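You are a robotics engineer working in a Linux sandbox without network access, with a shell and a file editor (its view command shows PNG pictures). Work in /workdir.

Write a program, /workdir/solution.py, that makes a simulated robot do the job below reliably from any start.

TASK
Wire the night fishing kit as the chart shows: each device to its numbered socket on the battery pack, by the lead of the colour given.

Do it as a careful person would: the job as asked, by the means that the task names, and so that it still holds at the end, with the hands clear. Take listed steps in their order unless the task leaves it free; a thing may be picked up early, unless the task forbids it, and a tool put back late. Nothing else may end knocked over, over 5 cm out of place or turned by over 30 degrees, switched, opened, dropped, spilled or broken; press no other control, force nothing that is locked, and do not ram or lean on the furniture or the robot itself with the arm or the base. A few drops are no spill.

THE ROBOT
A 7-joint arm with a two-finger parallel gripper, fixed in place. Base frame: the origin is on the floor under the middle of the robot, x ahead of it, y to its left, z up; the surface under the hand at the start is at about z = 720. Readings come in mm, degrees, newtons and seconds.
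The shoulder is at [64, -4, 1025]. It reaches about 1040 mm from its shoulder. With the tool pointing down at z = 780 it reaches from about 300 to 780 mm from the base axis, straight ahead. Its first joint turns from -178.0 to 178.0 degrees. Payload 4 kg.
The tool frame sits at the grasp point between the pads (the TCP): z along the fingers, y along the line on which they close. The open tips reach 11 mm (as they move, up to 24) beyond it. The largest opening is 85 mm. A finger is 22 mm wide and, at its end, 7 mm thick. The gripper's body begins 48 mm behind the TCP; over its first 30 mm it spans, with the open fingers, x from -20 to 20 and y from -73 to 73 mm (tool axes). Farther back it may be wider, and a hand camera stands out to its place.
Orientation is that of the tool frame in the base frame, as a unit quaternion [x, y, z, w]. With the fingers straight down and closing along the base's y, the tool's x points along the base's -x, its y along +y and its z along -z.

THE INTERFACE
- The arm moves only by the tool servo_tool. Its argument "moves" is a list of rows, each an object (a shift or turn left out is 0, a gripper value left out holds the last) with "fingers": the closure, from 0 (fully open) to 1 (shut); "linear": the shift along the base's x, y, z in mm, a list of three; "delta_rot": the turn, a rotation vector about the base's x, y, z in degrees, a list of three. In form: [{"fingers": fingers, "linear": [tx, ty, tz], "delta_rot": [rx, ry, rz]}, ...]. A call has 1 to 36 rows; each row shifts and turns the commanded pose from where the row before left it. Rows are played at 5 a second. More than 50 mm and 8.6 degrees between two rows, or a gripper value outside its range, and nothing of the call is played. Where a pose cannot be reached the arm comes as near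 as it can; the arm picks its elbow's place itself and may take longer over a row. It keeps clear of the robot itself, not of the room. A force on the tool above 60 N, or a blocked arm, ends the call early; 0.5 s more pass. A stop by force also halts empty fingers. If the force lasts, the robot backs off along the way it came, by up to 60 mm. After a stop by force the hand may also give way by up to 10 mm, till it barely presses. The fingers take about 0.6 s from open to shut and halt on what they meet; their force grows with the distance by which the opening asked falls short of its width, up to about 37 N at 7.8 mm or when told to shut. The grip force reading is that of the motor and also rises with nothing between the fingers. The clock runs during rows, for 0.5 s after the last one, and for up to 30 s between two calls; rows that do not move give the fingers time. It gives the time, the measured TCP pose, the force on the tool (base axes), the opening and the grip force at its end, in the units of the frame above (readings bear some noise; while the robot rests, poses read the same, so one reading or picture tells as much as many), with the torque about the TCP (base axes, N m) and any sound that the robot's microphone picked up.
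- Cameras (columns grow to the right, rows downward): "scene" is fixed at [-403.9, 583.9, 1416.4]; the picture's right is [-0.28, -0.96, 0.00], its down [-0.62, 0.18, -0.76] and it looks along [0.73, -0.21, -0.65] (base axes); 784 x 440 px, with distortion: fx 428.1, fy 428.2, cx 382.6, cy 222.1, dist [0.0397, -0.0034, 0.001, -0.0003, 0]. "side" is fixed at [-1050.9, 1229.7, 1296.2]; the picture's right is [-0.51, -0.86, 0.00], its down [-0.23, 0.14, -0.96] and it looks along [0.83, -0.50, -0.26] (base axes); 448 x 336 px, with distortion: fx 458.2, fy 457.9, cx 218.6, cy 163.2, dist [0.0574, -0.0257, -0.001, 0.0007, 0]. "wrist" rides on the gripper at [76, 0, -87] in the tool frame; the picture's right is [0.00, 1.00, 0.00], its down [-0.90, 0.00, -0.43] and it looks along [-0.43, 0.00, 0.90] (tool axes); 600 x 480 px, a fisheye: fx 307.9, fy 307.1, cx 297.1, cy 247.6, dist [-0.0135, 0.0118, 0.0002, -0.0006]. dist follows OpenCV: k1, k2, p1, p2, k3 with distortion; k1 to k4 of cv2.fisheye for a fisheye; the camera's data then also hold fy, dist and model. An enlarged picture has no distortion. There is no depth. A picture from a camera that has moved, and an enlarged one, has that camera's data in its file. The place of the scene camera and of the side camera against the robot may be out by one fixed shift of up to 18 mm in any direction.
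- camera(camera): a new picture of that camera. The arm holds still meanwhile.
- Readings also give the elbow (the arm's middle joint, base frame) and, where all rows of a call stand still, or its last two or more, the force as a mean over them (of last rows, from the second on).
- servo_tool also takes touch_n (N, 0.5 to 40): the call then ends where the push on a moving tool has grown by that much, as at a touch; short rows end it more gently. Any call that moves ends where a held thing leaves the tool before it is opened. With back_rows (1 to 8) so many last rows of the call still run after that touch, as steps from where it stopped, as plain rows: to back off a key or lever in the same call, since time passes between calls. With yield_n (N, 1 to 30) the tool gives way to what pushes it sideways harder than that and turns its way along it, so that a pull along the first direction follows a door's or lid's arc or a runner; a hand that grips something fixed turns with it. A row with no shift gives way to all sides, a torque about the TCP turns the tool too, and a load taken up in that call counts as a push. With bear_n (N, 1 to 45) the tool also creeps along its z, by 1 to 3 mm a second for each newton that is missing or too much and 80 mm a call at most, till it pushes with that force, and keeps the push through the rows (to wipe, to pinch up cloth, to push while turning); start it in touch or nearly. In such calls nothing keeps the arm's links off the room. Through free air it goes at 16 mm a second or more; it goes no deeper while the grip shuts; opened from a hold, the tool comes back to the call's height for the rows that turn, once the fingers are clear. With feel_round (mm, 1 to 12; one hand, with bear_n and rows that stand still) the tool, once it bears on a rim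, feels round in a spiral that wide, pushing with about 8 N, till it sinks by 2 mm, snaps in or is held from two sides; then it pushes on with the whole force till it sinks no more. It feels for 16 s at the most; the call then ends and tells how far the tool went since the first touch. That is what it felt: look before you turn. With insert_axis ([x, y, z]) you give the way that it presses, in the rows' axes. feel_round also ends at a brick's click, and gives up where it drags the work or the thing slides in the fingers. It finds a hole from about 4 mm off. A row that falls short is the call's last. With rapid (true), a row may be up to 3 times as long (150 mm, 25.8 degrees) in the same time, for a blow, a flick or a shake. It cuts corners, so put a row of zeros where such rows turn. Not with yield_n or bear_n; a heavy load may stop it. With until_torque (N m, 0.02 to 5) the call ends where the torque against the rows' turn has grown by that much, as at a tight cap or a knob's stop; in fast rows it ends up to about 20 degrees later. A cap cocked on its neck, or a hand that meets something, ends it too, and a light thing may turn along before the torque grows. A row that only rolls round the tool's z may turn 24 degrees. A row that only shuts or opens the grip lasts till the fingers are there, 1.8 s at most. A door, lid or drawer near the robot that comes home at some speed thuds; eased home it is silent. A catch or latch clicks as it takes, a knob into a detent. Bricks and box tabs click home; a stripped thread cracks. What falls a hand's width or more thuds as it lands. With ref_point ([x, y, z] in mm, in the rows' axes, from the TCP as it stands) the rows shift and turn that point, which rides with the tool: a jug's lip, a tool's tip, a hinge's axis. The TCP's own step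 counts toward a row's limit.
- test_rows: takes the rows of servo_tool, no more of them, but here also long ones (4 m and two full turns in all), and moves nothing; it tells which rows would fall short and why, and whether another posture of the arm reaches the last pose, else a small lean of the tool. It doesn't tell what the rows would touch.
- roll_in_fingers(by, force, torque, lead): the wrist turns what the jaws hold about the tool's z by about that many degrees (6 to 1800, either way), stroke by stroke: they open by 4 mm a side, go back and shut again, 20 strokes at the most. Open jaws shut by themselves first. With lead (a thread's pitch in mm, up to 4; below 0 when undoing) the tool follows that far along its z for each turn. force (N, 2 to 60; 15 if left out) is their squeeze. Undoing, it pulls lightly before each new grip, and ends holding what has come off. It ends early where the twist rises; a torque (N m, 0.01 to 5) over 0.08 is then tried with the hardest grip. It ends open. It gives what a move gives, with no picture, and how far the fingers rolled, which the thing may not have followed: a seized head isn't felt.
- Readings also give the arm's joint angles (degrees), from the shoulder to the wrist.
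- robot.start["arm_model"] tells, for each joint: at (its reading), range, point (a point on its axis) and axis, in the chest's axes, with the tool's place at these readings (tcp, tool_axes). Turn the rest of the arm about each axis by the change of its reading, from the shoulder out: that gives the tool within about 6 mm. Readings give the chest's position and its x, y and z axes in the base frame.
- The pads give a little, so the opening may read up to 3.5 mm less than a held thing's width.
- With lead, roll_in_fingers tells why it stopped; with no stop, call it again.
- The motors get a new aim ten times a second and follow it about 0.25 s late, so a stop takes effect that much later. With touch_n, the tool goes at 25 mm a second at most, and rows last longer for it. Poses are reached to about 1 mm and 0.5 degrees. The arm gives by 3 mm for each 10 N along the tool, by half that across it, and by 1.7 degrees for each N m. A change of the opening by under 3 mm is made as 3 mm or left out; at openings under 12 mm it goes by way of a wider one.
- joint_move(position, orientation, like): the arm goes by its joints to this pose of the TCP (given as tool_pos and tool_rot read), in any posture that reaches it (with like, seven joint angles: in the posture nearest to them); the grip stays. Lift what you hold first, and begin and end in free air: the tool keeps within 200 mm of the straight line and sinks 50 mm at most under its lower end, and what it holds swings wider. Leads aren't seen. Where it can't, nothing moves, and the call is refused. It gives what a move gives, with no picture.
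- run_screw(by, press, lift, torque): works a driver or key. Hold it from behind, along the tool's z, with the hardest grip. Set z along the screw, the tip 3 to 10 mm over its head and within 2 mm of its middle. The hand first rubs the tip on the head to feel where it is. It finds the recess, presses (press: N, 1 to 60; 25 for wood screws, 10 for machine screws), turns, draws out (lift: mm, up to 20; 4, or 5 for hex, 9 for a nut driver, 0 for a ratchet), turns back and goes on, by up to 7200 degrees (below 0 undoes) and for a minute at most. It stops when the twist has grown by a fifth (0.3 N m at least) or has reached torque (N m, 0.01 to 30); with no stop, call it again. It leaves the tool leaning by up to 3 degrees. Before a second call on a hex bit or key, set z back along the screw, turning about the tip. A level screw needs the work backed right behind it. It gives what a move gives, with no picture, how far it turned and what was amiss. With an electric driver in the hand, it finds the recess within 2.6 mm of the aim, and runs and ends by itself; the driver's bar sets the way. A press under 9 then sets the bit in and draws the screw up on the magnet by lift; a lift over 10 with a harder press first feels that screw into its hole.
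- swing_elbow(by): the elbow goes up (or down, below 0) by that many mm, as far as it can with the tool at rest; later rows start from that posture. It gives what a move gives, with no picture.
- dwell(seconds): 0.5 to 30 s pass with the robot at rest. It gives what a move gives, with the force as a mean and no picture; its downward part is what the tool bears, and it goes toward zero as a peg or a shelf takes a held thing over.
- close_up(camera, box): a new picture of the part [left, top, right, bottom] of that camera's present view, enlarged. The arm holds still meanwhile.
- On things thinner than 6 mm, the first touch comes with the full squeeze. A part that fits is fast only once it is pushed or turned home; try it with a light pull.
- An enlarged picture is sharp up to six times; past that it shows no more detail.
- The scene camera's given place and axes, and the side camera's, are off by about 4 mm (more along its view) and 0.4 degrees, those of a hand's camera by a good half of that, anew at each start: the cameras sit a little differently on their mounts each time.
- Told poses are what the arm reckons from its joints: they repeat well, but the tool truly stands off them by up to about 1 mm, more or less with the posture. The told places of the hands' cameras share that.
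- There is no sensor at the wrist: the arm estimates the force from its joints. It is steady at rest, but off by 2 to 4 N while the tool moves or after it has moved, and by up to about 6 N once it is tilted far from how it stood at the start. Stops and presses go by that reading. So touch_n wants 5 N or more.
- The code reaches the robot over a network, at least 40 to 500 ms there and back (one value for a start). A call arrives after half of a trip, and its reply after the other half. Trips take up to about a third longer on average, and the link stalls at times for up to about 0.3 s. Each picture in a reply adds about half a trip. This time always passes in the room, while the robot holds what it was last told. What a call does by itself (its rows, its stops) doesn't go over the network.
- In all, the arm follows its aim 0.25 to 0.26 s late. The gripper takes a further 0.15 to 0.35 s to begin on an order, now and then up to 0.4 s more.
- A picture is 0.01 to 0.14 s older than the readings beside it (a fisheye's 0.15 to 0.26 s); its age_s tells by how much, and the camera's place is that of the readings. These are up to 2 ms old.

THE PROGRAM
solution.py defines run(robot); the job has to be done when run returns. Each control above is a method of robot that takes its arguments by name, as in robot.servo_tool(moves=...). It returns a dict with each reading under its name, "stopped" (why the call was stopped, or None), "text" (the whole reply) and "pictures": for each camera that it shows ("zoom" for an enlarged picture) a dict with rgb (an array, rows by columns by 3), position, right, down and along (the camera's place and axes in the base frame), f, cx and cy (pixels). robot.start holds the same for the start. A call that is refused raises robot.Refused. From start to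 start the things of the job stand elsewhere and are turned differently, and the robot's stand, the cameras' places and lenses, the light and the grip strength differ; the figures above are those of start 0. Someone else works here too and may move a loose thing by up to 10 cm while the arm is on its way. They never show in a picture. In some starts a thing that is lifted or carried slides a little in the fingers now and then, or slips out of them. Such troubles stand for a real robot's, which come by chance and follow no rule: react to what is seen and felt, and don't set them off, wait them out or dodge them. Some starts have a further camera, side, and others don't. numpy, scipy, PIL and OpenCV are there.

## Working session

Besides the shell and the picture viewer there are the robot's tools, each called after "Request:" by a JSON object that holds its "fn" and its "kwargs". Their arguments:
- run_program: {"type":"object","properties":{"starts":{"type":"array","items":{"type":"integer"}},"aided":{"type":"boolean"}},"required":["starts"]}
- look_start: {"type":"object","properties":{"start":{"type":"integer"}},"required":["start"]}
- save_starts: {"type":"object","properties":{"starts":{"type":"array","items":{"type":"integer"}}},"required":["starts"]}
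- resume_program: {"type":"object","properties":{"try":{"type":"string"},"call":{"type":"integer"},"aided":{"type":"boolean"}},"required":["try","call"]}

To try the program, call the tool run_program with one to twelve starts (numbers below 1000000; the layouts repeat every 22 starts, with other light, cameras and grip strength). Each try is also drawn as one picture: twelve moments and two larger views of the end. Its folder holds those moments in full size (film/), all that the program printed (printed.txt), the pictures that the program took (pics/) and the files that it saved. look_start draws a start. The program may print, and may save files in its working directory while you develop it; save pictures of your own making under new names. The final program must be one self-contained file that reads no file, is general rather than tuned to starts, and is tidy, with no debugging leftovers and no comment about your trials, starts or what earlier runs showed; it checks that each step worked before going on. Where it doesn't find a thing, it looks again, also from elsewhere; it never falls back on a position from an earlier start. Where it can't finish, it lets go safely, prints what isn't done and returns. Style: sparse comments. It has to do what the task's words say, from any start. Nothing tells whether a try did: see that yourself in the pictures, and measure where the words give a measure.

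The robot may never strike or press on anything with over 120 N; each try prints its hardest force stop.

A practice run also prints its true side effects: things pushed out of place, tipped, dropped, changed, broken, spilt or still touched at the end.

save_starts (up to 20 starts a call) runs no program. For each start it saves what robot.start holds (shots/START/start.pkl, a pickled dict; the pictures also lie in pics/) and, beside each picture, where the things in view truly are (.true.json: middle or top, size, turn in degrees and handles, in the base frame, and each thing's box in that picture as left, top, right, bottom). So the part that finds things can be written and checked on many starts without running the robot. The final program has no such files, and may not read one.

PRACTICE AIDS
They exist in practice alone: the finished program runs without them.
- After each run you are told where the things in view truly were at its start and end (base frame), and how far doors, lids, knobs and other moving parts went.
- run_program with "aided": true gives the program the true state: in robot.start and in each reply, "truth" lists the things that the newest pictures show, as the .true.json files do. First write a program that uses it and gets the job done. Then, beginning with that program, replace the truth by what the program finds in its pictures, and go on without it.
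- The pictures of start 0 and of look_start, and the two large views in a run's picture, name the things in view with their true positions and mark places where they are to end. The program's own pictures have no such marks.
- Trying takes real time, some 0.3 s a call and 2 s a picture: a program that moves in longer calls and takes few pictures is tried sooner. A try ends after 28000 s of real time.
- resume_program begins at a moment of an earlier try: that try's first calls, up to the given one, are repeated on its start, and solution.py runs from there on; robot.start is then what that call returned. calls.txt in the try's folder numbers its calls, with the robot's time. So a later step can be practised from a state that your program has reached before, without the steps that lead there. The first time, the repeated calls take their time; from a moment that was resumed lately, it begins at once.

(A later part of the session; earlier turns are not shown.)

View /workdir/v/end_closeups.png

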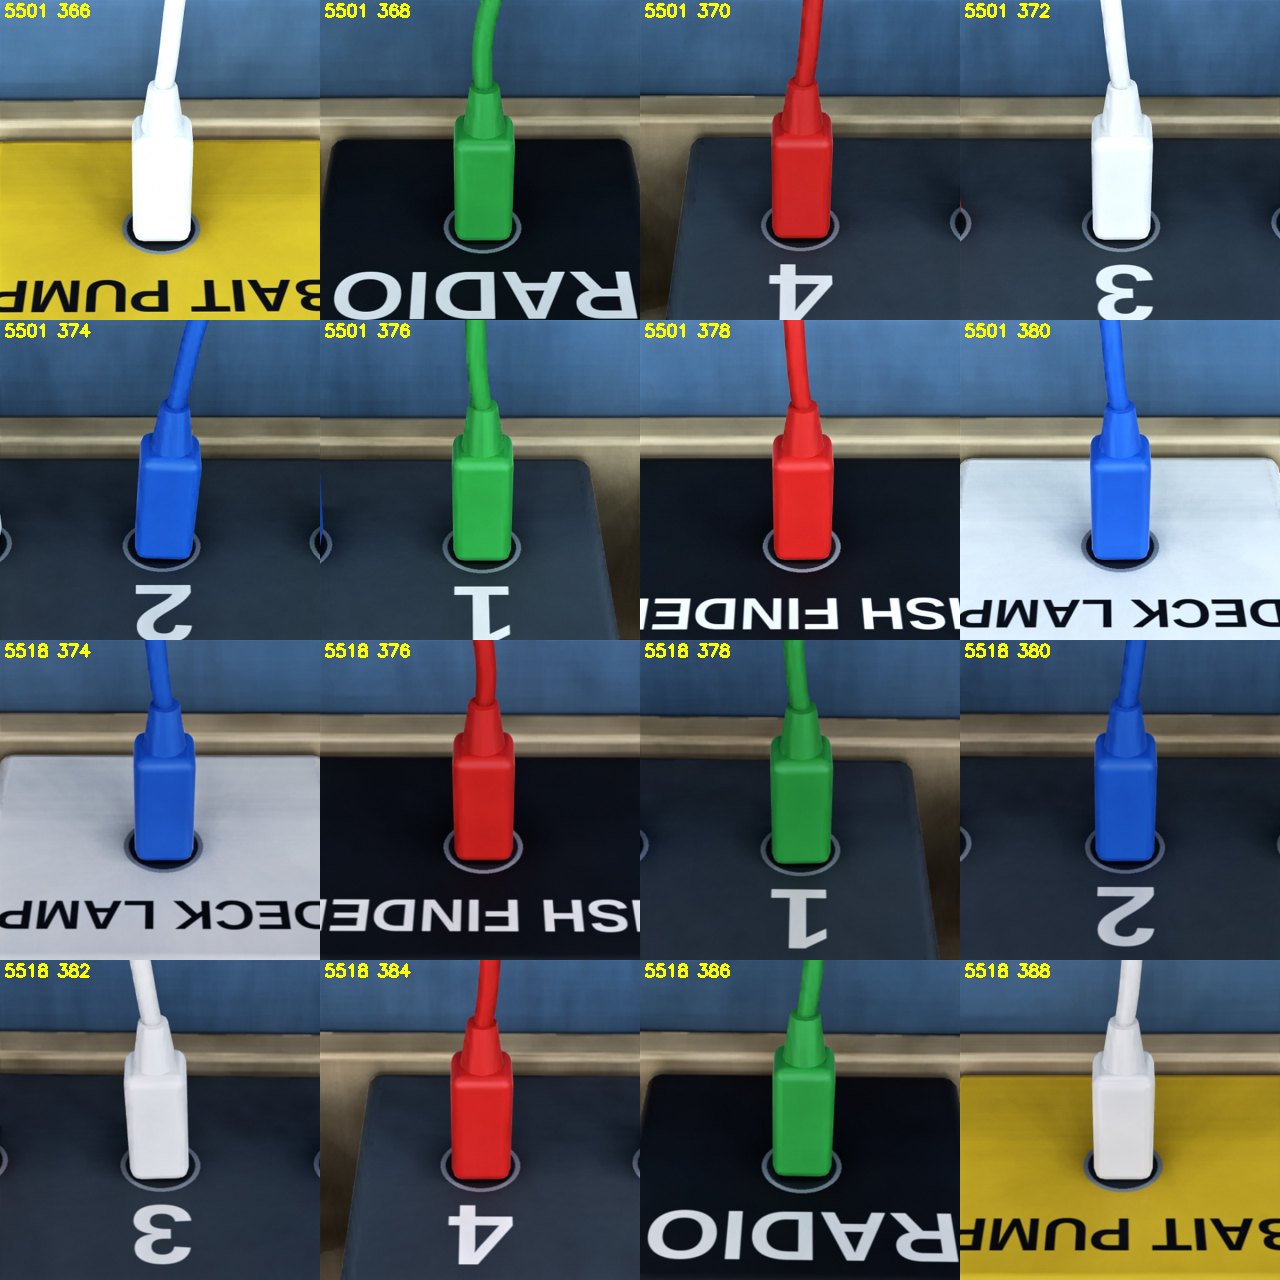

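View /workdir/runs/029_start5518/film.png

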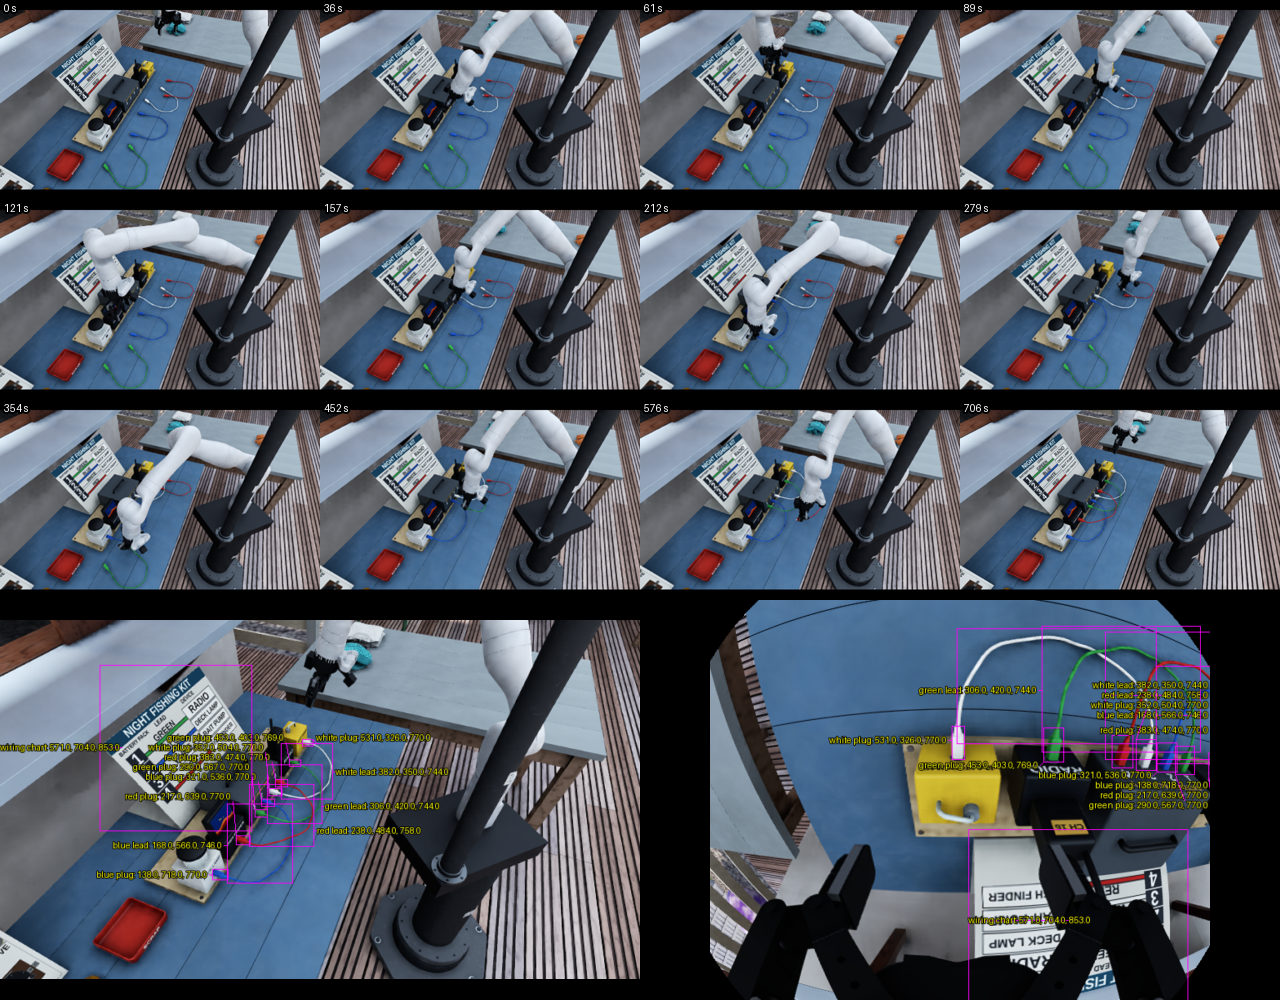

